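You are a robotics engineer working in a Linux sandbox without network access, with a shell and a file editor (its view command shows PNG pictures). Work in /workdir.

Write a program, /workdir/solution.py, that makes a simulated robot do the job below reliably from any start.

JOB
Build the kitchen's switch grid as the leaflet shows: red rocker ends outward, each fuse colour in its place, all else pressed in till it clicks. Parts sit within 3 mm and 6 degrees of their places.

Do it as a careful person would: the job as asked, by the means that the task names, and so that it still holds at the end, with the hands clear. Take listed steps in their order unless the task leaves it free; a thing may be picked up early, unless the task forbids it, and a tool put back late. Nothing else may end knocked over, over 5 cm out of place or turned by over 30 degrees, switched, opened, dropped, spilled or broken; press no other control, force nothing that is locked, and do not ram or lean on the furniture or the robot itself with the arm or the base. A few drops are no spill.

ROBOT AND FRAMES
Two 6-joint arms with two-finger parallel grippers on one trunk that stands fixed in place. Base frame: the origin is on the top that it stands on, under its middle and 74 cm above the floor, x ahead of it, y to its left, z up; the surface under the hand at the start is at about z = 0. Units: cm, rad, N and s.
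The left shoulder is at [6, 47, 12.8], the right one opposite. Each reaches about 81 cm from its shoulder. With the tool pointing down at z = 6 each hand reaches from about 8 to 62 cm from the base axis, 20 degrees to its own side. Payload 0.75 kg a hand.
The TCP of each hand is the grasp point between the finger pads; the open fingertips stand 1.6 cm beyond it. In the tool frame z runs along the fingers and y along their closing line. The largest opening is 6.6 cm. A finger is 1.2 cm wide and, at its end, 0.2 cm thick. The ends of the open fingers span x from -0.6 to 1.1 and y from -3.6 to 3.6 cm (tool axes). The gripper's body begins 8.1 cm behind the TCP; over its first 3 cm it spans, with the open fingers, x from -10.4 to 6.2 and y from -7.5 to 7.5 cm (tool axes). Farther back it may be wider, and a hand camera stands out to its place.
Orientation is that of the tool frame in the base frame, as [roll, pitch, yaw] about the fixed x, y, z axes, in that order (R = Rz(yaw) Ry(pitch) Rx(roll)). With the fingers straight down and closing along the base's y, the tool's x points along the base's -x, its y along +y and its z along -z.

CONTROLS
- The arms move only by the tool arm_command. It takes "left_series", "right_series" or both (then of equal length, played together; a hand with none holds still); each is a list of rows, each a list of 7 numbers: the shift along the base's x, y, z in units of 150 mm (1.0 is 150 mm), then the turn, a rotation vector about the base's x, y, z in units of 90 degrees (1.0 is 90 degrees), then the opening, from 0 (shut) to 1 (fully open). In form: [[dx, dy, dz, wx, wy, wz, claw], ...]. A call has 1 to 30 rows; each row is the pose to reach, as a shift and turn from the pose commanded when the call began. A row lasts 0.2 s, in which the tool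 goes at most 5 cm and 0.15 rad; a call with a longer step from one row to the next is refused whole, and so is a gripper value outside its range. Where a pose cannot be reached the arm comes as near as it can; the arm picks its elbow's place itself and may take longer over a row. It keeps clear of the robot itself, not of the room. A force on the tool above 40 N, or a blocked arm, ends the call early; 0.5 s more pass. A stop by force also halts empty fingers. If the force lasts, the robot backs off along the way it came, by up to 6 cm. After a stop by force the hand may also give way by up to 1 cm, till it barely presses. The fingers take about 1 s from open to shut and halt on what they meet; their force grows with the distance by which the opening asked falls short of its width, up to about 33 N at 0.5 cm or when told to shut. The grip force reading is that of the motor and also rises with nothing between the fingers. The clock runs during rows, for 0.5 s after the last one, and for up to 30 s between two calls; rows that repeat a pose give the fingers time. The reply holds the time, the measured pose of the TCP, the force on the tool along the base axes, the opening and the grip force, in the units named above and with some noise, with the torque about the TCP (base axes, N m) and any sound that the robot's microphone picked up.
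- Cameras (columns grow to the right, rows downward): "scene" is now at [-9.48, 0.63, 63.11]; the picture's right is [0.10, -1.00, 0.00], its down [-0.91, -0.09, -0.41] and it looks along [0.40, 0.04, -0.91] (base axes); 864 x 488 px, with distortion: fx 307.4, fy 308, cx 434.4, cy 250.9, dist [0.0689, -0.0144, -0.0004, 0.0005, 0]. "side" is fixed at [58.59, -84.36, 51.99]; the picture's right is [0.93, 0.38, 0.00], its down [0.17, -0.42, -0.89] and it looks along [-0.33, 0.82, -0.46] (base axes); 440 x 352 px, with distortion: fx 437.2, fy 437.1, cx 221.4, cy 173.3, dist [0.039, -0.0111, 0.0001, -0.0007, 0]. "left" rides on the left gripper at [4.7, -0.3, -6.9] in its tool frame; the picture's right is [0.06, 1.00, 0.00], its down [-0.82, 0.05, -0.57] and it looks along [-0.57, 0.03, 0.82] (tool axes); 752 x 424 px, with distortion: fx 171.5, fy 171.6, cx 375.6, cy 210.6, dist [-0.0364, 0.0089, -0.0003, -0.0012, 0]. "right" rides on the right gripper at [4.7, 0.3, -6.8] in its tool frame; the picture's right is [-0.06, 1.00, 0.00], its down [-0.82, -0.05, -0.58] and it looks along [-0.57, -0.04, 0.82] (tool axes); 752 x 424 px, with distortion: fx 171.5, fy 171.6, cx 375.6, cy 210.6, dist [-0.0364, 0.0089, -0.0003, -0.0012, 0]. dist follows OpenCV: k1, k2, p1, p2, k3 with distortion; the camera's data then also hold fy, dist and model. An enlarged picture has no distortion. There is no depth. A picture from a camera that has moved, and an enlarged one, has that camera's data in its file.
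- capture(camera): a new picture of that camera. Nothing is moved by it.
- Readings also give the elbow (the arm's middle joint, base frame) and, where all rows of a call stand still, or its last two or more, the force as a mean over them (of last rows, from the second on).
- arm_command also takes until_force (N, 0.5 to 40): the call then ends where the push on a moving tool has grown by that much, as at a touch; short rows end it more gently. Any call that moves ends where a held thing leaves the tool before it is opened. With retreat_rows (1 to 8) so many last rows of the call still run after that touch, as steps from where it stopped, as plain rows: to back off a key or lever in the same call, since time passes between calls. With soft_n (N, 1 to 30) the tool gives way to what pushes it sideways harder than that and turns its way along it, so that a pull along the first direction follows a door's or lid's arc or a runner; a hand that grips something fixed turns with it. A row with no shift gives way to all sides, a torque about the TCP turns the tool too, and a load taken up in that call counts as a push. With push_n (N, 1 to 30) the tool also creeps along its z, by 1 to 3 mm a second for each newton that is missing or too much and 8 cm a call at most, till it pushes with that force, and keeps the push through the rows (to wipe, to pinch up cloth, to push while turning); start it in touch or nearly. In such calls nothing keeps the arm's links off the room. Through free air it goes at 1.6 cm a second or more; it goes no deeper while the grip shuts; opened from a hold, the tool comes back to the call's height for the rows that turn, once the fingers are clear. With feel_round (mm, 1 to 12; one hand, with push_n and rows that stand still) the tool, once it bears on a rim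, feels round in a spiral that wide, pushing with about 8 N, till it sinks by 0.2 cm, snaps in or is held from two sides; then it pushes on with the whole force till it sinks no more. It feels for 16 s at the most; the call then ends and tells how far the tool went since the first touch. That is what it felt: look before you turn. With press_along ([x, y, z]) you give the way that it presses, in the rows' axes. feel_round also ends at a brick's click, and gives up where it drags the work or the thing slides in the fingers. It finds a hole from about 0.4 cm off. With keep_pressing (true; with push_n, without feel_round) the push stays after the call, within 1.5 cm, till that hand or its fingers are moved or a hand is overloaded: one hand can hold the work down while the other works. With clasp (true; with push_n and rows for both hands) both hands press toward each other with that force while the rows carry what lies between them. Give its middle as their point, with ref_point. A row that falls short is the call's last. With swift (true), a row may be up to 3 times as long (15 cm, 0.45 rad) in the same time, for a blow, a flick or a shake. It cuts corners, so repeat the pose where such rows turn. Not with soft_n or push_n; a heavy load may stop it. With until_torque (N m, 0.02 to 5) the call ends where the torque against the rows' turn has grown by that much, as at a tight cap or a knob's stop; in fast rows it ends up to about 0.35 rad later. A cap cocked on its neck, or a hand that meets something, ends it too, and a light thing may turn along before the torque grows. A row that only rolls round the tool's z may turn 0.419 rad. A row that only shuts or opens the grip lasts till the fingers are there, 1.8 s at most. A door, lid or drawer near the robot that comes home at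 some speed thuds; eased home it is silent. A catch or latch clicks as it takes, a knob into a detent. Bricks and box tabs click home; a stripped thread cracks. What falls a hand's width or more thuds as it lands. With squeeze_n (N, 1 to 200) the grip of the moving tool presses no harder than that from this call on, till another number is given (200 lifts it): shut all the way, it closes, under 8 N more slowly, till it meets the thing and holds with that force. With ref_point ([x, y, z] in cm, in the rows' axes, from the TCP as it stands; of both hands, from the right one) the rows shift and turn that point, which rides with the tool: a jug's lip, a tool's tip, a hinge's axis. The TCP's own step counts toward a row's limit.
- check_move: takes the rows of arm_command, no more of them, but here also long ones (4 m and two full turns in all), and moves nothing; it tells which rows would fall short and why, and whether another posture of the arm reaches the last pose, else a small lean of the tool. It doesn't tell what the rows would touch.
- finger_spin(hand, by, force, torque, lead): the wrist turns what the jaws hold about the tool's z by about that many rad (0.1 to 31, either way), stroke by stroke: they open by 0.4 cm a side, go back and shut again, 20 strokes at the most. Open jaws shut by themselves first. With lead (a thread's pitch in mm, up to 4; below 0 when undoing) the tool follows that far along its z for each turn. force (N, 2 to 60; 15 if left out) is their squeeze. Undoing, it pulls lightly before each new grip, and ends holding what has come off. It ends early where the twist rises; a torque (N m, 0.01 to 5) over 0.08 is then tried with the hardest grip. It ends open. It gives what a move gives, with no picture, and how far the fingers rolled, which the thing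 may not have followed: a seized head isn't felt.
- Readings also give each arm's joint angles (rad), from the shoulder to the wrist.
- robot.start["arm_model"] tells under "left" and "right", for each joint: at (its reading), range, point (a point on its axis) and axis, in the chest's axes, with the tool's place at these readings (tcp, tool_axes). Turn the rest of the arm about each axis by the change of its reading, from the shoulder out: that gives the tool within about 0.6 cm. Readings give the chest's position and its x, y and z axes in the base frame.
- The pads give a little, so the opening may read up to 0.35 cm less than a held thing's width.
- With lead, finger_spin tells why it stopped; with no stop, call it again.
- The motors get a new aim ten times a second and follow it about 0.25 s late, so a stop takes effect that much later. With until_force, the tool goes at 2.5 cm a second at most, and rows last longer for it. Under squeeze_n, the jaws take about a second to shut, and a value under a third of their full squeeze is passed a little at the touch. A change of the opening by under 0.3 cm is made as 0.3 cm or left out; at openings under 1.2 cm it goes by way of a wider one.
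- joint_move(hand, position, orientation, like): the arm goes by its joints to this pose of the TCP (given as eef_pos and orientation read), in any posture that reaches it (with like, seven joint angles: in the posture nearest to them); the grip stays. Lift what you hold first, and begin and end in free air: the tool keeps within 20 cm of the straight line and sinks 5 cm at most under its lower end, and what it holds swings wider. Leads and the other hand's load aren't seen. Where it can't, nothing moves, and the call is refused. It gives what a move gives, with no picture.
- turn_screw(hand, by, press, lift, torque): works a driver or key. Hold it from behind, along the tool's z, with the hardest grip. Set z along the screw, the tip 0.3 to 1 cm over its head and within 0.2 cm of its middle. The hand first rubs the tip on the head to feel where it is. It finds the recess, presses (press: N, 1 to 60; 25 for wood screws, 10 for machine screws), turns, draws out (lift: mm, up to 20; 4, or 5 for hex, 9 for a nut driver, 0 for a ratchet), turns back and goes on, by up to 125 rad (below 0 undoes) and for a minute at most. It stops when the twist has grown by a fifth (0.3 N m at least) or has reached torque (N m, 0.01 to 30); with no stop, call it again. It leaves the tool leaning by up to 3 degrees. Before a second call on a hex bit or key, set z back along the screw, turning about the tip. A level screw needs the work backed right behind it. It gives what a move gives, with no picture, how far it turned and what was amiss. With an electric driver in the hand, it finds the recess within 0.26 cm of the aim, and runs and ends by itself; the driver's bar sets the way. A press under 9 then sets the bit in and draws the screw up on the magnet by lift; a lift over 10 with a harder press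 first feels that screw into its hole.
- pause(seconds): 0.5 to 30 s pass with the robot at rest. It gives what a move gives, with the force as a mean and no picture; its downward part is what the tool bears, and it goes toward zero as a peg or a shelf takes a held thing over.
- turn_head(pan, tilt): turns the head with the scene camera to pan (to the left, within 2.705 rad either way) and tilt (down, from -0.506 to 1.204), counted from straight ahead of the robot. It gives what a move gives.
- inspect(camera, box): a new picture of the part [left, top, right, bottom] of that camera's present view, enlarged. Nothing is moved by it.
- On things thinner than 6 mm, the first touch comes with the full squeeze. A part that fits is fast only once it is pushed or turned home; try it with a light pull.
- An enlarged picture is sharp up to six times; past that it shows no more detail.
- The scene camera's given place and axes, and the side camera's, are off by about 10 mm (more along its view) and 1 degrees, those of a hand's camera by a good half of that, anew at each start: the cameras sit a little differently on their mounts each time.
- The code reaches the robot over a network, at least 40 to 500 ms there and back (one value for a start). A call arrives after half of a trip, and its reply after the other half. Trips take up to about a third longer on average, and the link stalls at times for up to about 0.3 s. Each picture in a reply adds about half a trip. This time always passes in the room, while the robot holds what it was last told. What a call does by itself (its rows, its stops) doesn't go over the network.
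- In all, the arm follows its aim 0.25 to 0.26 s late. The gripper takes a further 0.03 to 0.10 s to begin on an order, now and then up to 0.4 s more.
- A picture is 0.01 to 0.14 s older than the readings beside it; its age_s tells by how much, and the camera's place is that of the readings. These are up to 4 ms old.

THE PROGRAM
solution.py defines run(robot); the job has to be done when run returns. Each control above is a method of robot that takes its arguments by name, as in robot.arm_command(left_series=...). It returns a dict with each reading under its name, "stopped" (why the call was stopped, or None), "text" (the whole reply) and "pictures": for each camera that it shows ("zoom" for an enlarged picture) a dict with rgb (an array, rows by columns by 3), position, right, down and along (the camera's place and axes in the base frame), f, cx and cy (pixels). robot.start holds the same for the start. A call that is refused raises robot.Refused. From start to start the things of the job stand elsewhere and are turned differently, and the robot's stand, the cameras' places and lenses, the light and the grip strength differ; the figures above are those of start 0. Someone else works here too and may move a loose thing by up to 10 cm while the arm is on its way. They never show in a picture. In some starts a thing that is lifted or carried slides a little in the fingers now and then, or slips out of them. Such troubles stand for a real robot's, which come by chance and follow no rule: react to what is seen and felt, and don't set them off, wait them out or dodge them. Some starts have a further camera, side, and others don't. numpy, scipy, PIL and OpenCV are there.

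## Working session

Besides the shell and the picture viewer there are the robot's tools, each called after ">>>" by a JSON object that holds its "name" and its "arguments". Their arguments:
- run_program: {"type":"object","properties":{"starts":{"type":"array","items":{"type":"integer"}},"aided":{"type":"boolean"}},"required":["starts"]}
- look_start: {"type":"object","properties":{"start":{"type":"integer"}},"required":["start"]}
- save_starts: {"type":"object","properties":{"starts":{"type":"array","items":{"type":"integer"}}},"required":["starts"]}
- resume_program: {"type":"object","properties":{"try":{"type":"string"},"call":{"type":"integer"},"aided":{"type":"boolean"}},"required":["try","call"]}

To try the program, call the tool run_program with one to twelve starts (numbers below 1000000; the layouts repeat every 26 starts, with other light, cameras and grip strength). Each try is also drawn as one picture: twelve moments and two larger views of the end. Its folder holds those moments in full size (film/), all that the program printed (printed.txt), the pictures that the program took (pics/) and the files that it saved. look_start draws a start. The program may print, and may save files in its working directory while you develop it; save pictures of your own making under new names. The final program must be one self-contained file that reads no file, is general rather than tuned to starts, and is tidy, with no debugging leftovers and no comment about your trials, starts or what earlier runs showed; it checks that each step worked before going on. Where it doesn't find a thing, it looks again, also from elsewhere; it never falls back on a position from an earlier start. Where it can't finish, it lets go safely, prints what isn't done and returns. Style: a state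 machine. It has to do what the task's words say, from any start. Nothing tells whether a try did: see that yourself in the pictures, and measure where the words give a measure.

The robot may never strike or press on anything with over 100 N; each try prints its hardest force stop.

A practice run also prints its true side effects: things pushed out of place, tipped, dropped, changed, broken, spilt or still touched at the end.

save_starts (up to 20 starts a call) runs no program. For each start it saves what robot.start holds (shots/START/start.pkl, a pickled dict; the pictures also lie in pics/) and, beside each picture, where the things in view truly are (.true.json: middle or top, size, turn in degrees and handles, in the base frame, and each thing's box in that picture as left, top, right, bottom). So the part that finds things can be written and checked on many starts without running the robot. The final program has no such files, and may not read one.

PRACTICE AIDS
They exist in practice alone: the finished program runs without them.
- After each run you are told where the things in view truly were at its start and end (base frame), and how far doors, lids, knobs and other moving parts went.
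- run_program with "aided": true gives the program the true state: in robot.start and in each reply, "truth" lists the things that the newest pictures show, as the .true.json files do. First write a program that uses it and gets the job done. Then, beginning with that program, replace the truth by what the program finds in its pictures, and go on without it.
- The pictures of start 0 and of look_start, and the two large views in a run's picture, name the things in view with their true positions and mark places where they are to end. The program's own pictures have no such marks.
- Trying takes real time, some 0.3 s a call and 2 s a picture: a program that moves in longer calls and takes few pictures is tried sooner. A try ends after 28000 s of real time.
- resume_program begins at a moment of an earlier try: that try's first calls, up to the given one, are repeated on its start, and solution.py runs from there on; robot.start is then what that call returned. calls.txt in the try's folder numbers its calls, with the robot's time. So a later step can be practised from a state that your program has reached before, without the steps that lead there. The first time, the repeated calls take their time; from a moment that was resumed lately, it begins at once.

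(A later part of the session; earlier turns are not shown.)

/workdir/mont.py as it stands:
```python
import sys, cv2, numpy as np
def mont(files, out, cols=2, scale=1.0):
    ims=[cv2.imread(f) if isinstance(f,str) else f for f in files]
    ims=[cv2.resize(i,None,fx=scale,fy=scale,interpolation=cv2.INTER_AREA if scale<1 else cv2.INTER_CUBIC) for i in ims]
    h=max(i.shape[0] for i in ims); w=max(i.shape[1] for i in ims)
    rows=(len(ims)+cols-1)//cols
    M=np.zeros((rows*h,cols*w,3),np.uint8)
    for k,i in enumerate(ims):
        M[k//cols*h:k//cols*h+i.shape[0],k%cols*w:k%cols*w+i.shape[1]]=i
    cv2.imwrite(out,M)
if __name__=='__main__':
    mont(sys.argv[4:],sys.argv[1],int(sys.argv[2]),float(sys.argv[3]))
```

View /workdir/v/a.png

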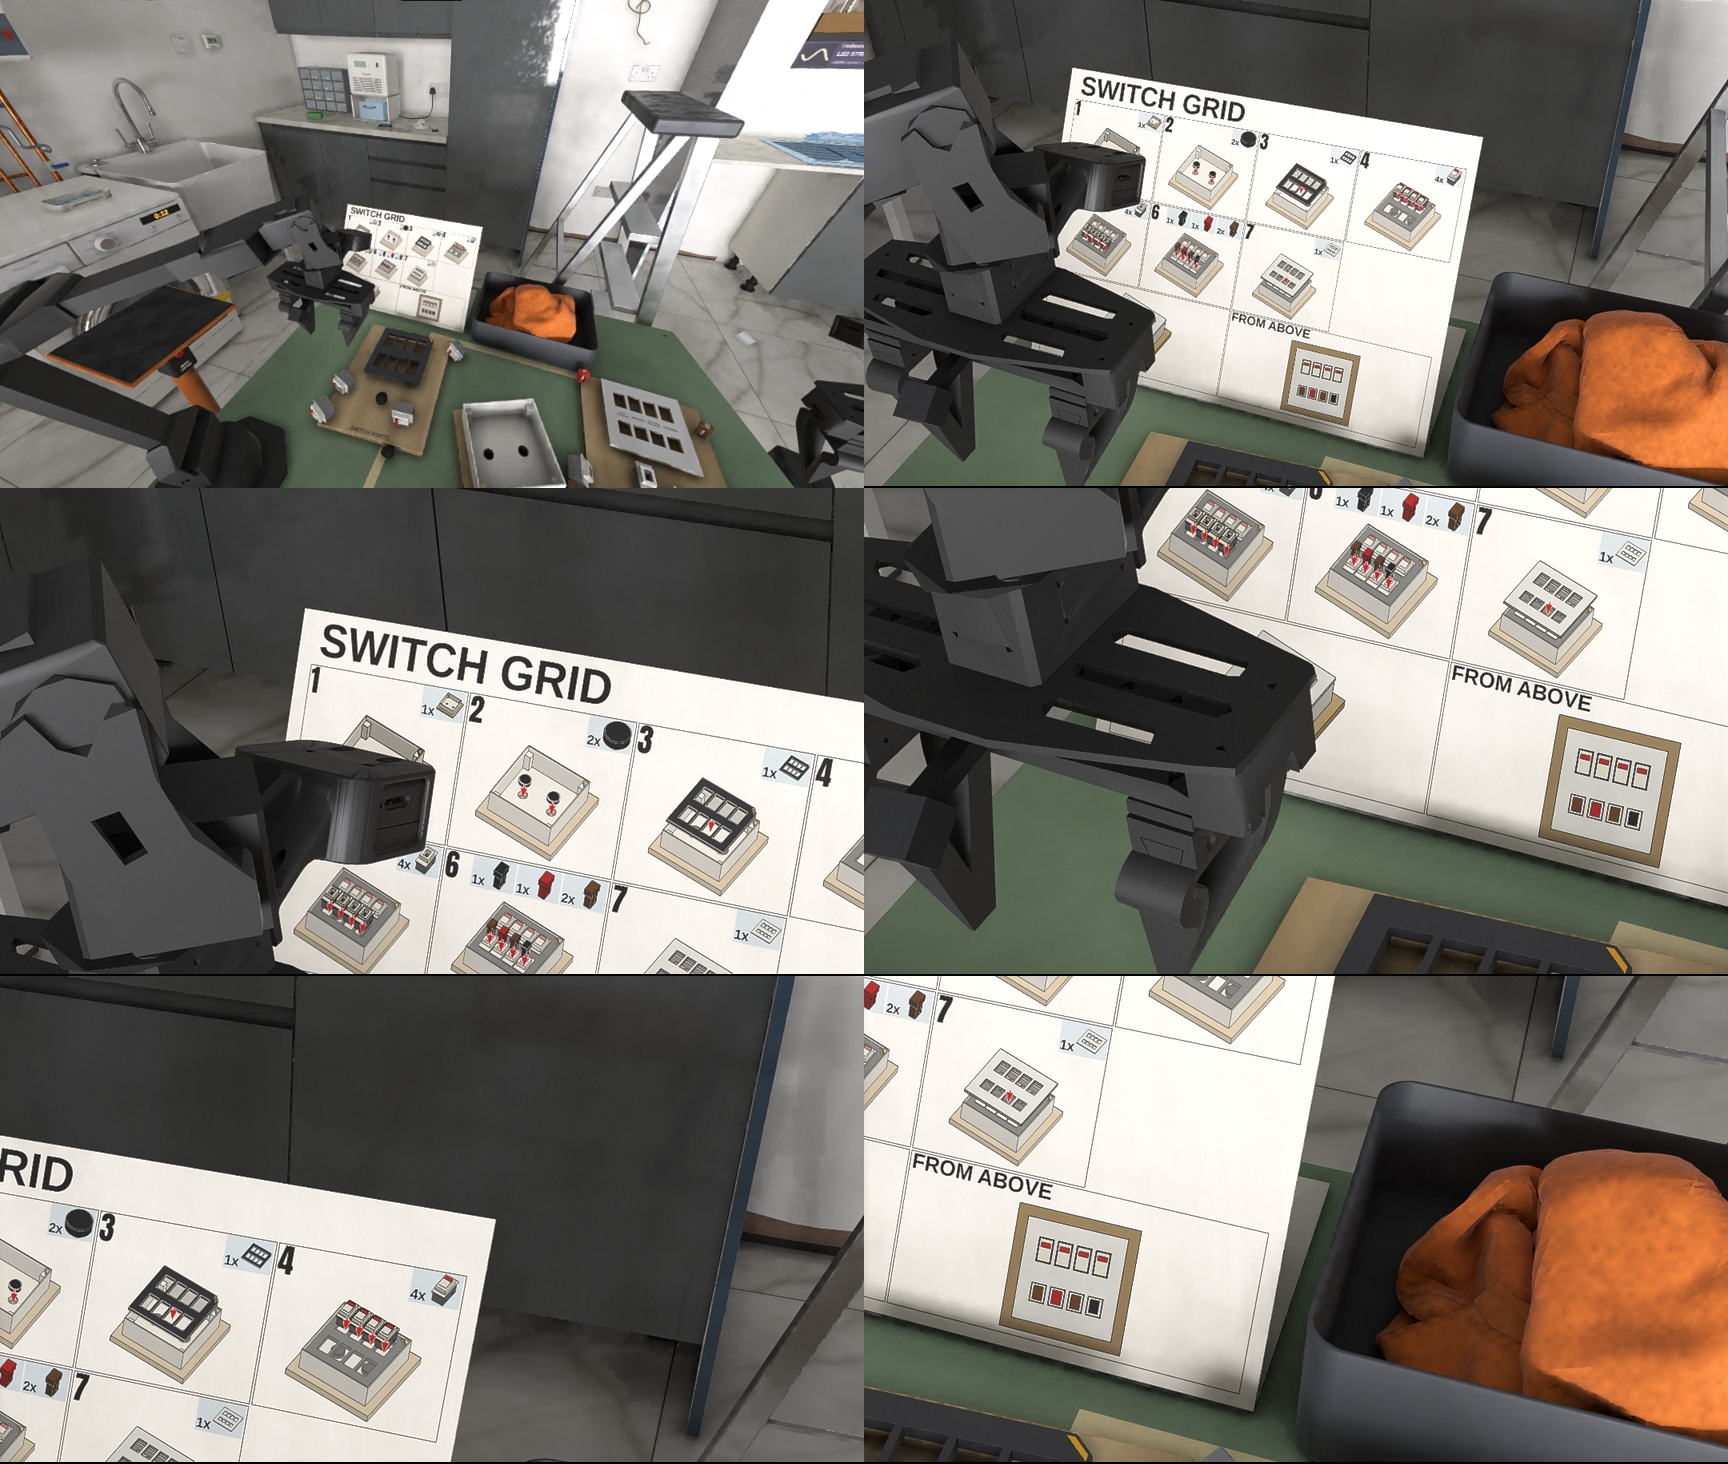

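View /workdir/v/b.png

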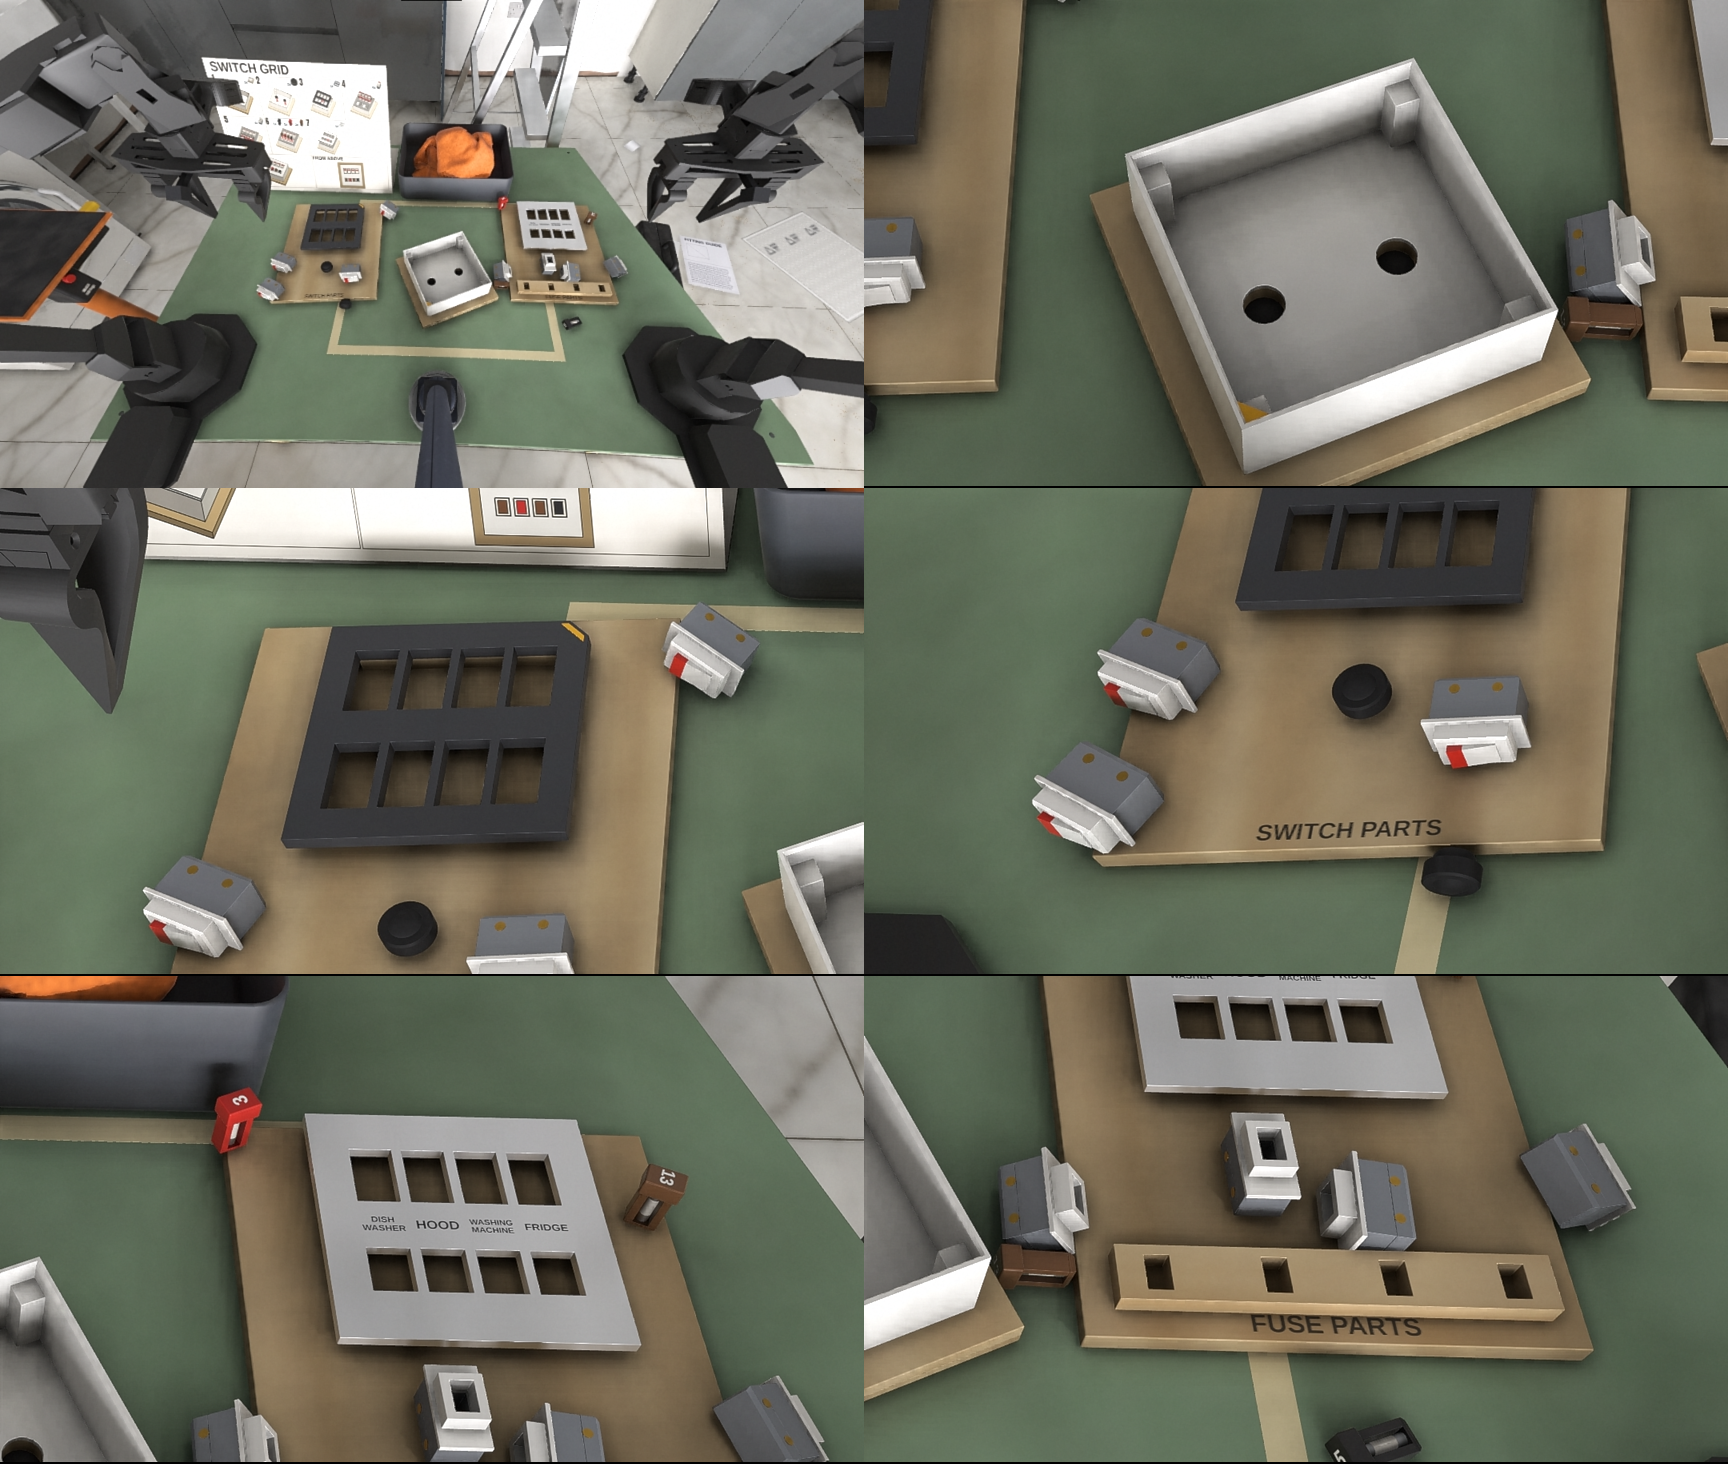

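View /workdir/runs/003_start0/film.png

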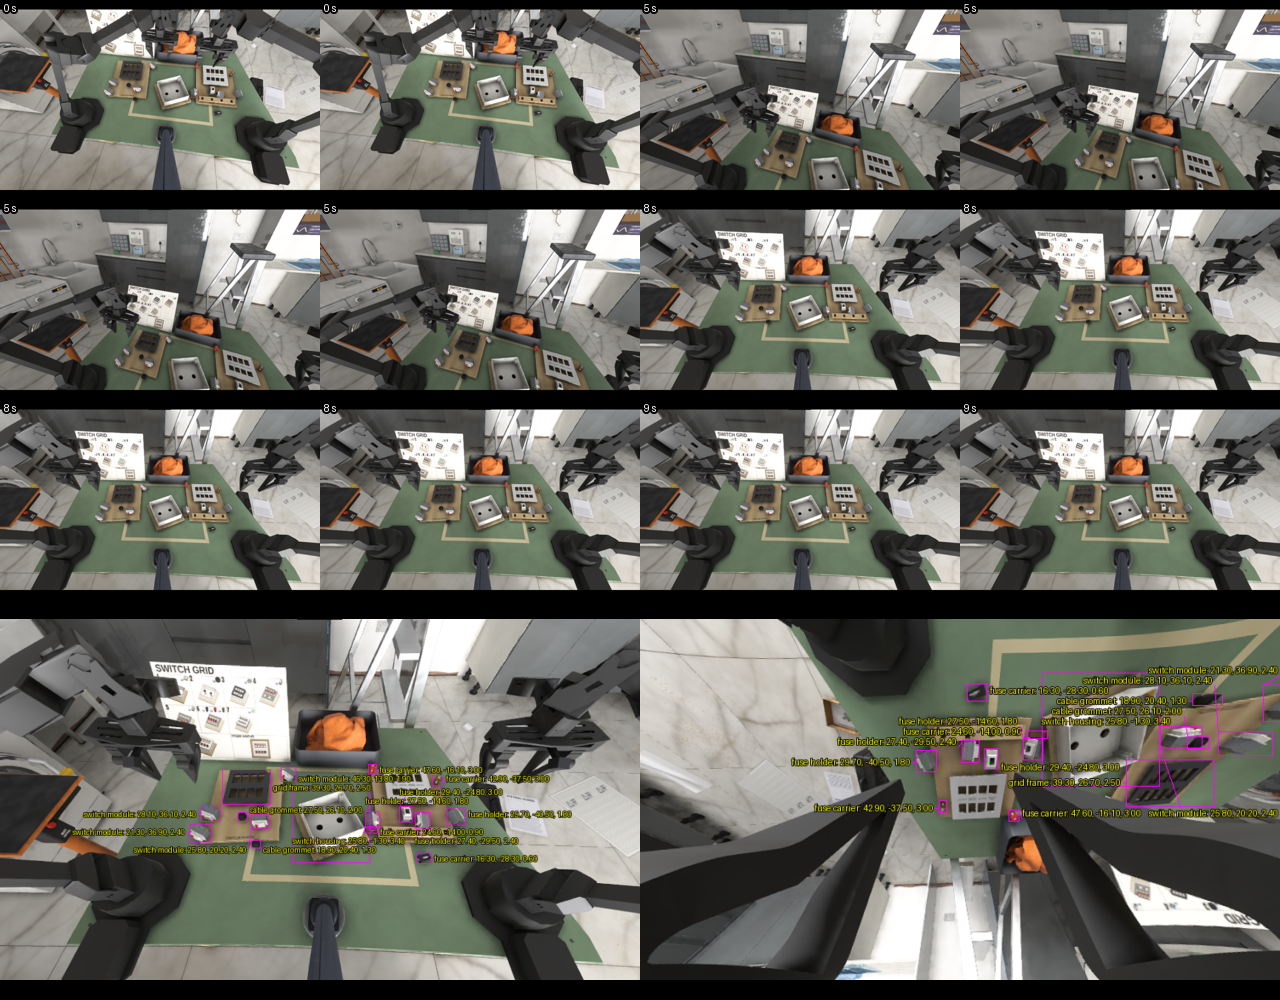

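```bash
cd /workdir; python3 - <<'E'
import json,pickle
import numpy as np
for s in range(26):
    T=json.load(open(f'/workdir/shots/{s}/pics/000_scene.true.json'))['things']
    st=pickle.load(open(f'shots/{s}/start.pkl','rb'))
    p=st['pictures']
    out=f"{s} f={p['scene']['f']:.0f}{p['scene']['rgb'].shape[:2]} h={p['left']['f']:.0f}{p['left']['rgb'].shape[:2]} {'S' if 'side' in p else '-'} "
    for n,a in (('switch housing','H'),('grid frame','F')):
        for t in T:
            if t['name']==n: out+=f"{a}({t['centre'][0]:.0f},{t['centre'][1]:.0f},{t['yaw']:.0f}) "
    for n,a in (('cable grommet','g'),('switch module','s'),('fuse holder','h'),('fuse carrier','c')):
        out+=a+':'+','.join(f"{t['tilt']}" for t in T if t['name']==n)+' '
    print(out)
allp={}
for s in range(26):
    for t in json.load(open(f'/workdir/shots/{s}/pics/000_scene.true.json'))['things']:
        allp.setdefault(t['name'],[]).append(t['centre'])
for n,a in allp.items():
    a=np.array(a); print(n,a.min(0),a.max(0))
E
```

```text
0 f=307(488, 864) h=172(424, 752) S H(26,-1,114) F(39,27,-86) g:0,90 s:86,84,86,86 h:57,0,86,112 c:0,0,86,86 
1 f=403(488, 864) h=172(424, 752) S H(28,8,-1) F(40,34,-90) g:0,180 s:86,86,86,81 h:0,0,0,0 c:86,0,86,0 
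2 f=335(488, 864) h=172(424, 752) S H(26,-1,63) F(40,24,-90) g:0,0 s:86,119,108,95 h:84,0,80,0 c:0,86,0,0 
3 f=395(488, 864) h=172(424, 752) S H(33,-2,179) F(36,25,-90) g:0,0 s:85,0,86,86 h:53,86,0,95 c:0,0,0,86 
4 f=409(488, 864) h=172(424, 752) S H(31,3,-87) F(36,30,-93) g:71,0 s:86,86,95,86 h:84,53,86,86 c:0,86,86,0 
5 f=288(488, 864) h=172(424, 752) S H(29,4,-92) F(35,29,-89) g:0,0 s:86,84,86,0 h:0,110,53,86 c:0,0,0,86 
6 f=308(488, 864) h=172(424, 752) S H(36,-2,108) F(40,24,-90) g:0,0 s:86,53,86,113 h:0,0,0,53 c:0,0,0,0 
7 f=320(488, 864) h=172(424, 752) S H(33,-2,-91) F(40,24,-90) g:180,19 s:86,86,53,86 h:86,86,86,93 c:0,0,0,86 
8 f=295(488, 864) h=172(424, 752) S H(30,5,-1) F(36,30,-90) g:0,0 s:89,0,86,53 h:86,111,0,83 c:0,0,0,0 
9 f=362(488, 864) h=172(424, 752) S H(32,3,-88) F(40,30,-90) g:0,0 s:0,84,91,71 h:100,0,0,0 c:86,86,0,86 
10 f=298(488, 864) h=172(424, 752) S H(25,8,-82) F(40,34,-90) g:63,0 s:86,86,86,86 h:0,0,0,86 c:86,86,0,0 
11 f=309(488, 864) h=172(424, 752) S H(24,-1,-174) F(40,24,-90) g:0,90 s:86,0,68,86 h:86,0,86,101 c:0,86,0,86 
12 f=334(488, 864) h=172(424, 752) S H(26,-1,176) F(40,24,-90) g:0,19 s:86,86,0,86 h:83,0,86,0 c:0,0,86,0 
13 f=324(488, 864) h=172(424, 752) S H(24,7,-179) F(40,34,-90) g:0,0 s:84,96,100,86 h:97,0,84,86 c:0,0,86,0 
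14 f=302(488, 864) h=172(424, 752) S H(38,6,-89) F(40,34,-90) g:0,0 s:83,86,86,0 h:86,0,0,0 c:0,0,86,0 
15 f=399(488, 864) h=172(424, 752) S H(29,8,-135) F(40,34,-90) g:0,0 s:0,101,86,86 h:0,86,110,86 c:0,0,0,0 
16 f=295(488, 864) h=172(424, 752) S H(33,8,-89) F(40,34,-90) g:62,0 s:90,57,74,116 h:90,110,67,90 c:86,86,86,86 
17 f=409(488, 864) h=172(424, 752) S H(26,0,174) F(39,25,-85) g:0,0 s:0,86,86,53 h:53,0,86,0 c:86,86,0,0 
18 f=408(488, 864) h=172(424, 752) S H(34,-0,-98) F(40,24,-90) g:0,0 s:108,95,86,86 h:83,77,72,53 c:0,0,0,72 
19 f=333(488, 864) h=172(424, 752) S H(31,3,-88) F(41,28,-90) g:0,0 s:65,86,86,86 h:0,0,0,0 c:0,0,86,86 
20 f=300(488, 864) h=172(424, 752) S H(22,3,-73) F(36,30,-90) g:0,90 s:86,93,86,86 h:86,86,0,56 c:0,86,86,86 
21 f=296(488, 864) h=172(424, 752) S H(36,-2,3) F(40,24,-90) g:0,180 s:86,86,115,97 h:86,112,86,97 c:86,86,86,86 
22 f=302(488, 864) h=172(424, 752) S H(31,6,-79) F(36,31,-90) g:25,0 s:86,86,86,86 h:86,0,56,102 c:0,86,0,0 
23 f=350(488, 864) h=172(424, 752) S H(33,8,-94) F(40,34,-90) g:0,180 s:86,86,86,86 h:109,0,90,86 c:0,86,0,0 
24 f=323(488, 864) h=172(424, 752) S H(37,8,-91) F(40,34,-90) g:0,0 s:86,73,81,67 h:0,0,0,0 c:86,86,86,86 
25 f=324(488, 864) h=172(424, 752) S H(29,-6,-179) F(40,20,-90) g:62,0 s:103,86,90,92 h:0,0,110,86 c:0,86,0,86 
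switch housing [21.6 -5.6  3.4] [38.3  8.4  3.4]
fuse carrier [ 11.2 -44.9   0.6] [47.6 -0.3  3. ]
cable grommet [15.   7.1  0.8] [46.3 46.9  2. ]
grid frame [34.6 19.5  2.5] [40.7 34.5  2.5]
switch module [14.7  8.   1.2] [45.5 47.6  3.2]
fuse holder [ 13.4 -43.    1.2] [46.3 -2.7  3. ]
```

>>> {"name": "look_start", "arguments": {"start": 1}}

```text
time_s: 0.0
left_eef_pos: [36.59, 20.12, 22.03]
left_orientation: [3.127, -0.016, 3.136]
left_ft_force: [0.0, -0.4, 0.5]
left_moment: [-0.05, 0.01, -0.01]
left_grip_width: 6.6
left_gripper_force: 0.1
left_joint angles: [0.721, 0.178, 0.0, 1.37, 0.0, 1.616, 0.716]
left_elbow: [14.42, 39.6, 41.29]
right_eef_pos: [32.6, -13.18, 21.94]
right_orientation: [-3.124, -0.016, -3.134]
right_ft_force: [-0.1, 0.0, -0.1]
right_moment: [-0.02, -0.03, -0.03]
right_grip_width: 6.6
right_gripper_force: 0.1
right_joint angles: [0.904, 0.264, 0.0, 1.25, 0.002, 1.651, 0.895]
right_elbow: [14.41, -36.31, 40.19]
chest position: [0.0, 0.0, 12.79]
chest axes: [[1.0, -0.0002, 0.0], [0.0002, 1.0, 0.0], [0.0, 0.0, 1.0]]
head pan, tilt: [0.141, 1.065]
pictures: runs/004_start1/pics/000_scene.png, runs/004_start1/pics/000_right.png, runs/004_start1/pics/000_left.png, runs/004_start1/pics/000_side.png
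```

View /workdir/runs/004_start1/pics/000_scene.png

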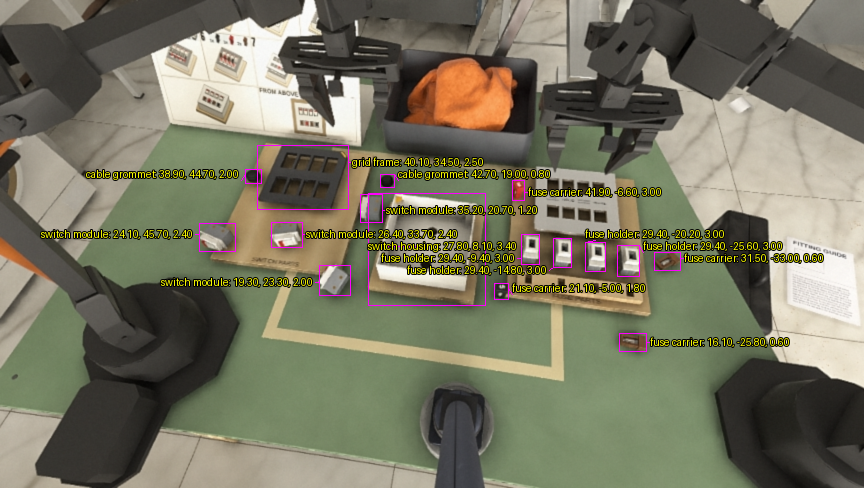

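```bash
mkdir -p /workdir/dev; cd /workdir
cat > dev/lib0.py <<'E'
import numpy as np, pickle, time
from scipy.spatial.transform import Rotation as Rot
DOWN=np.diag([-1.,1,-1])
def Rz(a): return Rot.from_euler('z',a).as_matrix()
def Ry(a): return Rot.from_euler('y',a).as_matrix()
def Rx(a): return Rot.from_euler('x',a).as_matrix()
class B:
    def __init__(s,robot):
        s.r=robot; s.last=robot.start; s.log=[]; s.grip={'left':1.,'right':1.}
    def call(s,name,tag=None,**k):
        r=getattr(s.r,name)(**k)
        if 'left_eef_pos' in r: s.last=r
        s.log.append(dict(name=name,tag=tag,args=k,reply=r,state={a:b for a,b in s.last.items() if a not in('pictures','text','truth','arm_model')}))
        return r
    def pose(s,h):
        return np.array(s.last[h+'_eef_pos']),Rot.from_euler('xyz',s.last[h+'_orientation']).as_matrix()
    def rel(s,h,d,w=(0,0,0),grip=None,step=3.,hold=1,**k):
        if grip is not None: s.grip[h]=grip
        d=np.array(d,float); w=np.array(w,float)
        n=int(max(1,np.ceil(np.linalg.norm(d)/step),np.ceil(np.linalg.norm(w)/0.12)))
        m=int(np.ceil(n/26)); n=int(np.ceil(n/m))
        for _ in range(m):
            rows=[[*(d/m*(i+1)/n/15),*(w/m*(i+1)/n/(np.pi/2)),s.grip[h]] for i in range(n)]
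            rows+=[rows[-1]]*hold
            r=s.call('arm_command',**{h+'_series':[[float(x) for x in q] for q in rows]},**k)
        return r
    def go(s,h,p,R=DOWN,it=1,**k):
        for _ in range(it):
            p0,R0=s.pose(h)
            r=s.rel(h,np.array(p)-p0,Rot.from_matrix(R@R0.T).as_rotvec(),**k)
        return r
    def campose(s,h):
        p,R=s.pose(h); c=s.r.start['pictures'][h]
        p0=np.array(s.r.start[h+'_eef_pos']); R0=Rot.from_euler('xyz',s.r.start[h+'_orientation']).as_matrix()
        C=np.array([c['right'],c['down'],c['along']]).T
        return p+R@R0.T@(c['position']-p0), R@R0.T@C
    def zoom(s,h,P,mag,tag=None):
        c=s.r.start['pictures'][h]
        if h=='scene': p,C=s.scene['position'],np.array([s.scene['right'],s.scene['down'],s.scene['along']]).T
        else: p,C=s.campose(h)
        q=C.T@(np.array(P)-p); u=c['cx']+c['f']*q[0]/q[2]; v=c['cy']+c['f']*q[1]/q[2]
        H,W=c['rgb'].shape[:2]; w,hh=W/mag/2,H/mag/2
        u=np.clip(u,w,W-w); v=np.clip(v,hh,H-hh)
        return s.call('inspect',tag=tag,camera=h,box=[int(u-w),int(v-hh),int(u+w),int(v+hh)])
    def save(s):
        pickle.dump(dict(start=s.r.start,log=s.log),open('log.pkl','wb'))
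E
cat > solution.py <<'E'
import sys; sys.path.insert(0,'/workdir/dev')
from lib0 import *
def run(robot):
    b=B(robot); t0=time.time()
    try:
        b.go('right',[22,-40,28]); 
        for g in (1,0.6,0.3,0):
            b.rel('left',[0,0,0],grip=g,hold=5)
            r=b.call('capture',camera='left',tag=f'fing{g}')
            r=b.call('inspect',camera='left',box=[250,120,500,262],tag=f'fing{g}')
        print(r['text'],r.keys())
        b.rel('left',[0,0,0],grip=1,hold=4)
        H=[25.8,-1.3,5]
        for p,yaw in (([25,0,18],0),([25,0,18],-0.8),([25,0,18],-1.6),([25,0,18],0.8),([20,0,14],0),([25,6,14],-1.2),([30,-2,22],0.3)):
            b.go('left',p,Rz(yaw)@DOWN,it=2); print(p,b.last['left_eef_pos'],b.last['left_orientation'])
            b.call('capture',camera='left',tag='housing')
            b.zoom('left',H,2,tag='housing')
        print(time.time()-t0)
        for p,yaw in (([38,26,16],0),([38,26,16],-1.2),([38,26,16],0.8)):
            b.go('left',p,Rz(yaw)@DOWN,it=2)
            b.zoom('left',[39.3,26.7,2.5],2,tag='frame')
        for p,yaw in (([24,20,10],0),([24,23,10],-1.0),([26,23,10],-2.2),([25,18,10],0.8)):
            b.go('left',p,Rz(yaw)@DOWN,it=2)
            b.zoom('left',[25.8,20.2,2.4],4,tag='switch')
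            b.zoom('left',[27.5,26.1,2],5,tag='grommet')
        b.go('left',[18,20,10],it=2)
        b.zoom('left',[18.9,20.4,1.3],5,tag='grommet2')
        b.go('left',[22,40,28])
        for p,yaw in (([28,-26,12],0),([28,-26,12],1.0),([29,-26,12],2.2),([28,-26,12],-0.8)):
            b.go('right',p,Rz(yaw)@DOWN,it=2)
            b.zoom('right',[28.4,-27,2.4],3,tag='holder')
        for p,yaw in (([39,-27,17],0),([39,-27,17],1.2)):
            b.go('right',p,Rz(yaw)@DOWN,it=2)
            b.zoom('right',[40,-27,2.4],2,tag='plate')
        for p,yaw in (([15,-28,9],0),([16,-28,9],1.2)):
            b.go('right',p,Rz(yaw)@DOWN,it=2)
            b.zoom('right',[16.3,-28.3,0.6],5,tag='carrier')
        for p,yaw in (([41,-37,10],0),([42,-38,10],1.2)):
            b.go('right',p,Rz(yaw)@DOWN,it=2)
            b.zoom('right',[42.9,-37.5,3],5,tag='carrier')
        print(time.time()-t0)
        b.go('right',[28,-20,14],it=2)
        for ax in range(3):
            for sg in (1,-1):
                for k in range(6):
                    d=np.zeros(3); d[ax]=0.1*sg
                    b.rel('right',d); print(ax,sg,b.last['right_eef_pos'],b.last['right_orientation'],b.last['right_ft_force'])
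        print(time.time()-t0)
    finally: b.save()
E
```

```text
(no output)
```

>>> {"name": "run_program", "arguments": {"starts": [0]}}

```text
start 0: the program ran to its end; ended at 176 s after 139 calls; force stops 0; side effects: none; picture: runs/005_start0/film.png
truly, at the start (base frame, cm): switch housing middle [25.8, -1.3, 3.4], turned 114.0 degrees; fuse carrier middle [42.9, -37.5, 3.0], turned 156.0 degrees; fuse carrier middle [47.6, -16.1, 3.0], turned 25.0 degrees; fuse carrier middle [24.6, -14.0, 0.9], turned -180.0 degrees; fuse carrier middle [16.3, -28.3, 0.6], turned -70.0 degrees; cable grommet middle [27.5, 26.1, 2.0], turned -87.0 degrees; cable grommet middle [18.9, 20.4, 1.3], turned -88.0 degrees; grid frame middle [39.3, 26.7, 2.5], turned -86.0 degrees; switch module middle [28.1, 36.1, 2.4], turned -21.0 degrees; fuse holder middle [27.5, -14.6, 1.8], turned 90.0 degrees; switch module middle [45.3, 13.8, 1.9], turned -98.0 degrees; fuse holder middle [29.4, -24.8, 3.0], turned -90.0 degrees; switch module middle [21.3, 36.9, 2.4], turned -25.0 degrees; fuse holder middle [27.4, -29.5, 2.4], turned -96.0 degrees; switch module middle [25.8, 20.2, 2.4], turned 5.0 degrees; fuse holder middle [29.7, -40.5, 1.8], turned -90.0 degrees
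truly, at the end (base frame, cm): switch housing middle [25.8, -1.3, 3.4], turned 114.0 degrees; fuse carrier middle [42.9, -37.5, 3.0], turned 156.0 degrees; fuse carrier middle [47.6, -16.1, 3.0], turned 25.0 degrees; fuse carrier middle [24.6, -14.0, 0.9], turned -180.0 degrees; fuse carrier middle [16.3, -28.3, 0.6], turned -70.0 degrees; cable grommet middle [27.5, 26.1, 2.0], turned -87.0 degrees; cable grommet middle [18.9, 20.4, 1.3], turned -88.0 degrees; grid frame middle [39.3, 26.7, 2.5], turned -86.0 degrees; switch module middle [28.1, 36.1, 2.4], turned -21.0 degrees; fuse holder middle [27.5, -14.6, 1.8], turned 90.0 degrees; switch module middle [45.3, 13.8, 1.9], turned -98.0 degrees; fuse holder middle [29.4, -24.8, 3.0], turned -90.0 degrees; switch module middle [21.3, 36.9, 2.4], turned -25.0 degrees; fuse holder middle [27.4, -29.5, 2.4], turned -96.0 degrees; switch module middle [25.8, 20.2, 2.4], turned 5.0 degrees; fuse holder middle [29.7, -40.5, 1.8], turned -90.0 degrees
1.19] [3.116, 0.024, -3.039]
185.77394676208496
478.7695519924164
0 1 [28.22, -19.61, 14.05] [-3.141, 0.007, 3.136] [0.5, 1.6, 1.1]
0 1 [28.21, -19.61, 14.05] [-3.141, 0.007, 3.138] [0.2, 0.4, 0.6]
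0 1 [28.22, -19.61, 14.05] [3.142, 0.007, 3.14] [-1.4, -0.1, -0.1]
0 1 [28.23, -19.62, 14.05] [3.142, 0.007, -3.142] [-1.9, -0.8, 0.2]
0 1 [28.24, -19.62, 14.05] [3.142, 0.007, -3.142] [-0.8, -2.1, 0.6]
0 1 [28.36, -19.67, 14.08] [3.142, 0.007, -3.142] [-3.8, -2.5, -1.6]
0 -1 [28.37, -19.66, 14.09] [3.142, 0.007, -3.142] [-3.2, -3.3, -0.1]
0 -1 [28.39, -19.65, 14.09] [3.142, 0.009, -3.142] [-0.9, -0.4, -0.8]
0 -1 [28.39, -19.65, 14.09] [3.142, 0.009, -3.142] [1.0, -1.1, 0.0]
0 -1 [28.38, -19.65, 14.08] [3.142, 0.009, -3.142] [1.3, 1.0, 0.5]
0 -1 [28.37, -19.66, 14.08] [3.142, 0.007, 3.14] [2.9, 1.6, 1.0]
0 -1 [28.31, -19.67, 14.03] [-3.14, 0.007, 3.138] [2.9, 2.6, 0.0]
1 1 [28.27, -19.65, 14.01] [-3.14, 0.007, 3.138] [0.7, 0.5, -0.4]
1 1 [28.25, -19.64, 14.02] [-3.14, 0.007, 3.136] [0.1, -1.0, 0.0]
1 1 [28.15, -19.58, 14.03] [-3.14, 0.007, 3.136] [-0.2, -2.3, -1.5]
1 1 [28.09, -19.52, 14.04] [-3.14, 0.007, 3.136] [-0.3, -2.0, -0.9]
1 1 [28.08, -19.5, 14.05] [-3.14, 0.007, 3.136] [-1.8, -3.1, -0.1]
1 1 [28.02, -19.42, 14.0] [-3.139, 0.005, 3.137] [-1.8, -3.9, -0.8]
1 -1 [28.02, -19.4, 14.0] [-3.139, 0.005, 3.137] [-0.2, -1.2, -0.5]
1 -1 [28.02, -19.39, 14.0] [-3.139, 0.005, 3.138] [0.4, 0.1, -0.5]
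1 -1 [28.02, -19.39, 14.0] [-3.14, 0.007, 3.138] [1.1, 1.1, 0.4]
1 -1 [28.02, -19.39, 14.0] [-3.14, 0.007, 3.138] [0.6, 1.4, -0.2]
1 -1 [28.01, -19.4, 13.99] [-3.14, 0.005, 3.138] [1.5, 3.0, 0.0]
1 -1 [27.99, -19.43, 13.95] [-3.14, 0.005, 3.138] [2.4, 3.7, 0.7]
2 1 [27.98, -19.45, 13.95] [-3.14, 0.005, 3.138] [2.9, 4.4, -0.3]
2 1 [27.94, -19.5, 13.99] [-3.136, 0.004, 3.138] [2.0, 2.2, -0.8]
2 1 [27.91, -19.55, 14.0] [-3.135, 0.002, 3.138] [0.6, 1.7, -1.0]
2 1 [27.87, -19.64, 13.99] [-3.131, -0.002, 3.138] [0.0, 1.1, -2.1]
2 1 [27.88, -19.64, 14.01] [-3.131, -0.002, 3.138] [-0.2, 0.9, -1.5]
2 1 [27.82, -19.71, 14.04] [-3.129, -0.004, 3.14] [-0.5, 0.2, -2.1]
2 -1 [27.83, -19.7, 14.07] [-3.129, -0.004, 3.138] [-0.3, 1.1, -1.6]
2 -1 [27.85, -19.68, 14.08] [-3.131, -0.002, 3.138] [2.1, 1.9, -0.7]
2 -1 [27.93, -19.57, 14.07] [-3.136, 0.002, 3.138] [0.5, 1.7, 0.8]
2 -1 [27.98, -19.52, 14.07] [-3.138, 0.005, 3.138] [1.2, 3.0, 0.6]
2 -1 [28.02, -19.49, 14.08] [-3.141, 0.007, 3.138] [1.3, 1.9, 0.3]
2 -1 [28.02, -19.5, 14.08] [-3.14, 0.005, 3.138] [0.5, 2.2, 0.6]
587.188558101654
```

```bash
cd /workdir; R=runs/005_start0; head -40 $R/printed.txt | cut -c1-300; ls -la --time-style=full-iso $R/pics/*.png | awk '{print $7,$9}' | sed 's/\.[0-9]* / /;s/runs.*pics.//' | paste - - - ; head -50 $R/calls.txt | paste - - - - -
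```

```text
2.89 times; it has an f, cx and cy of its own dict_keys(['stopped', 'text', '2.89 times; it has an f, cx and cy of its own', 'pictures'])
[25, 0, 18] [25.07, 0.19, 17.69] [3.131, 0.0, -3.14]
[25, 0, 18] [24.99, -0.09, 17.87] [-3.142, -0.007, 2.344]
[25, 0, 18] [25.34, -0.01, 17.71] [-3.137, -0.003, 1.539]
[25, 0, 18] [24.79, -0.51, 17.22] [3.134, 0.005, -2.341]
[20, 0, 14] [19.96, 0.02, 14.2] [-3.14, -0.007, 3.138]
[25, 6, 14] [25.24, 6.14, 14.0] [-3.14, -0.002, 1.935]
[30, -2, 22] [29.16, -0.92, 21.19] [3.116, 0.024, -3.039]
185.77394676208496
478.7695519924164
0 1 [28.22, -19.61, 14.05] [-3.141, 0.007, 3.136] [0.5, 1.6, 1.1]
0 1 [28.21, -19.61, 14.05] [-3.141, 0.007, 3.138] [0.2, 0.4, 0.6]
0 1 [28.22, -19.61, 14.05] [3.142, 0.007, 3.14] [-1.4, -0.1, -0.1]
0 1 [28.23, -19.62, 14.05] [3.142, 0.007, -3.142] [-1.9, -0.8, 0.2]
0 1 [28.24, -19.62, 14.05] [3.142, 0.007, -3.142] [-0.8, -2.1, 0.6]
0 1 [28.36, -19.67, 14.08] [3.142, 0.007, -3.142] [-3.8, -2.5, -1.6]
0 -1 [28.37, -19.66, 14.09] [3.142, 0.007, -3.142] [-3.2, -3.3, -0.1]
0 -1 [28.39, -19.65, 14.09] [3.142, 0.009, -3.142] [-0.9, -0.4, -0.8]
0 -1 [28.39, -19.65, 14.09] [3.142, 0.009, -3.142] [1.0, -1.1, 0.0]
0 -1 [28.38, -19.65, 14.08] [3.142, 0.009, -3.142] [1.3, 1.0, 0.5]
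0 -1 [28.37, -19.66, 14.08] [3.142, 0.007, 3.14] [2.9, 1.6, 1.0]
0 -1 [28.31, -19.67, 14.03] [-3.14, 0.007, 3.138] [2.9, 2.6, 0.0]
1 1 [28.27, -19.65, 14.01] [-3.14, 0.007, 3.138] [0.7, 0.5, -0.4]
1 1 [28.25, -19.64, 14.02] [-3.14, 0.007, 3.136] [0.1, -1.0, 0.0]
1 1 [28.15, -19.58, 14.03] [-3.14, 0.007, 3.136] [-0.2, -2.3, -1.5]
1 1 [28.09, -19.52, 14.04] [-3.14, 0.007, 3.136] [-0.3, -2.0, -0.9]
1 1 [28.08, -19.5, 14.05] [-3.14, 0.007, 3.136] [-1.8, -3.1, -0.1]
1 1 [28.02, -19.42, 14.0] [-3.139, 0.005, 3.137] [-1.8, -3.9, -0.8]
1 -1 [28.02, -19.4, 14.0] [-3.139, 0.005, 3.137] [-0.2, -1.2, -0.5]
1 -1 [28.02, -19.39, 14.0] [-3.139, 0.005, 3.138] [0.4, 0.1, -0.5]
1 -1 [28.02, -19.39, 14.0] [-3.14, 0.007, 3.138] [1.1, 1.1, 0.4]
1 -1 [28.02, -19.39, 14.0] [-3.14, 0.007, 3.138] [0.6, 1.4, -0.2]
1 -1 [28.01, -19.4, 13.99] [-3.14, 0.005, 3.138] [1.5, 3.0, 0.0]
1 -1 [27.99, -19.43, 13.95] [-3.14, 0.005, 3.138] [2.4, 3.7, 0.7]
2 1 [27.98, -19.45, 13.95] [-3.14, 0.005, 3.138] [2.9, 4.4, -0.3]
2 1 [27.94, -19.5, 13.99] [-3.136, 0.004, 3.138] [2.0, 2.2, -0.8]
2 1 [27.91, -19.55, 14.0] [-3.135, 0.002, 3.138] [0.6, 1.7, -1.0]
2 1 [27.87, -19.64, 13.99] [-3.131, -0.002, 3.138] [0.0, 1.1, -2.1]
2 1 [27.88, -19.64, 14.01] [-3.131, -0.002, 3.138] [-0.2, 0.9, -1.5]
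2 1 [27.82, -19.71, 14.04] [-3.129, -0.004, 3.14] [-0.5, 0.2, -2.1]
00:00:00 000_left.png	00:00:00 000_right.png	00:00:00 000_scene.png
00:00:00 000_side.png	00:00:00 003_left.png	00:00:00 004_zoom.png
00:00:00 007_left.png	00:00:00 008_zoom.png	00:00:00 011_left.png
00:00:00 012_zoom.png	00:00:00 014_left.png	00:00:00 015_zoom.png
00:00:00 020_left.png	00:00:00 021_zoom.png	00:00:00 025_left.png
00:00:00 026_zoom.png	00:00:00 029_left.png	00:00:00 031_zoom.png
00:00:00 035_left.png	00:00:00 036_zoom.png	00:00:00 039_left.png
00:00:00 041_zoom.png	00:00:00 044_left.png	00:00:00 045_zoom.png
00:00:00 049_left.png	00:00:00 050_zoom.png	00:00:00 054_zoom.png
00:00:00 057_zoom.png	00:00:00 061_zoom.png	00:00:00 064_zoom.png
00:00:00 065_zoom.png	00:00:00 069_zoom.png	00:00:00 070_zoom.png
00:00:00 074_zoom.png	00:00:00 075_zoom.png	00:00:00 079_zoom.png
00:00:00 080_zoom.png	00:00:00 083_zoom.png	00:00:00 089_zoom.png
00:00:00 093_zoom.png	00:00:00 096_zoom.png	00:00:00 100_zoom.png
00:00:00 103_zoom.png	00:00:00 107_zoom.png	00:00:00 110_zoom.png
00:00:00 114_zoom.png	00:00:00 117_zoom.png	00:00:00 121_zoom.png
1 2.8 s arm_command	2 4.7 s arm_command	3 4.9 s capture	4 5.2 s inspect	5 7.5 s arm_command
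6 7.7 s capture	7 8.0 s inspect	8 10.2 s arm_command	9 10.4 s capture	10 10.6 s inspect
11 12.8 s arm_command	12 13.0 s capture	13 13.2 s inspect	14 16.2 s arm_command	15 18.1 s arm_command
16 19.2 s arm_command	17 19.3 s capture	18 19.6 s inspect	19 22.0 s arm_command	20 23.1 s arm_command
21 23.2 s capture	22 23.5 s inspect	23 25.9 s arm_command	24 26.9 s arm_command	25 27.1 s capture
26 27.4 s inspect	27 32.6 s arm_command	28 33.6 s arm_command	29 33.8 s capture	30 34.1 s inspect
31 36.5 s arm_command	32 37.5 s arm_command	33 37.7 s capture	34 38.0 s inspect	35 41.0 s arm_command
36 42.0 s arm_command	37 42.2 s capture	38 42.5 s inspect	39 45.6 s arm_command	40 46.5 s arm_command
41 46.7 s capture	42 47.0 s inspect	43 50.1 s arm_command	44 51.2 s arm_command	45 51.3 s inspect
46 54.3 s arm_command	47 55.4 s arm_command	48 55.6 s inspect	49 59.9 s arm_command	50 61.0 s arm_command
```

```bash
cd /workdir; P=runs/005_start0/pics; python3 mont.py v/a.png 2 1 $P/003_left.png $P/004_zoom.png $P/008_zoom.png $P/012_zoom.png $P/014_left.png $P/015_zoom.png $P/020_left.png $P/021_zoom.png;  python3 mont.py v/b.png 2 1 $P/0{26,31,41,45,54,57,93,96}_zoom.png; python3 mont.py v/c.png 2 1 $P/0{64,65,69,74,79,83,89}_zoom.png $P/1{00,14,17,21,10}_zoom.png
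```

```text
(no output)
```

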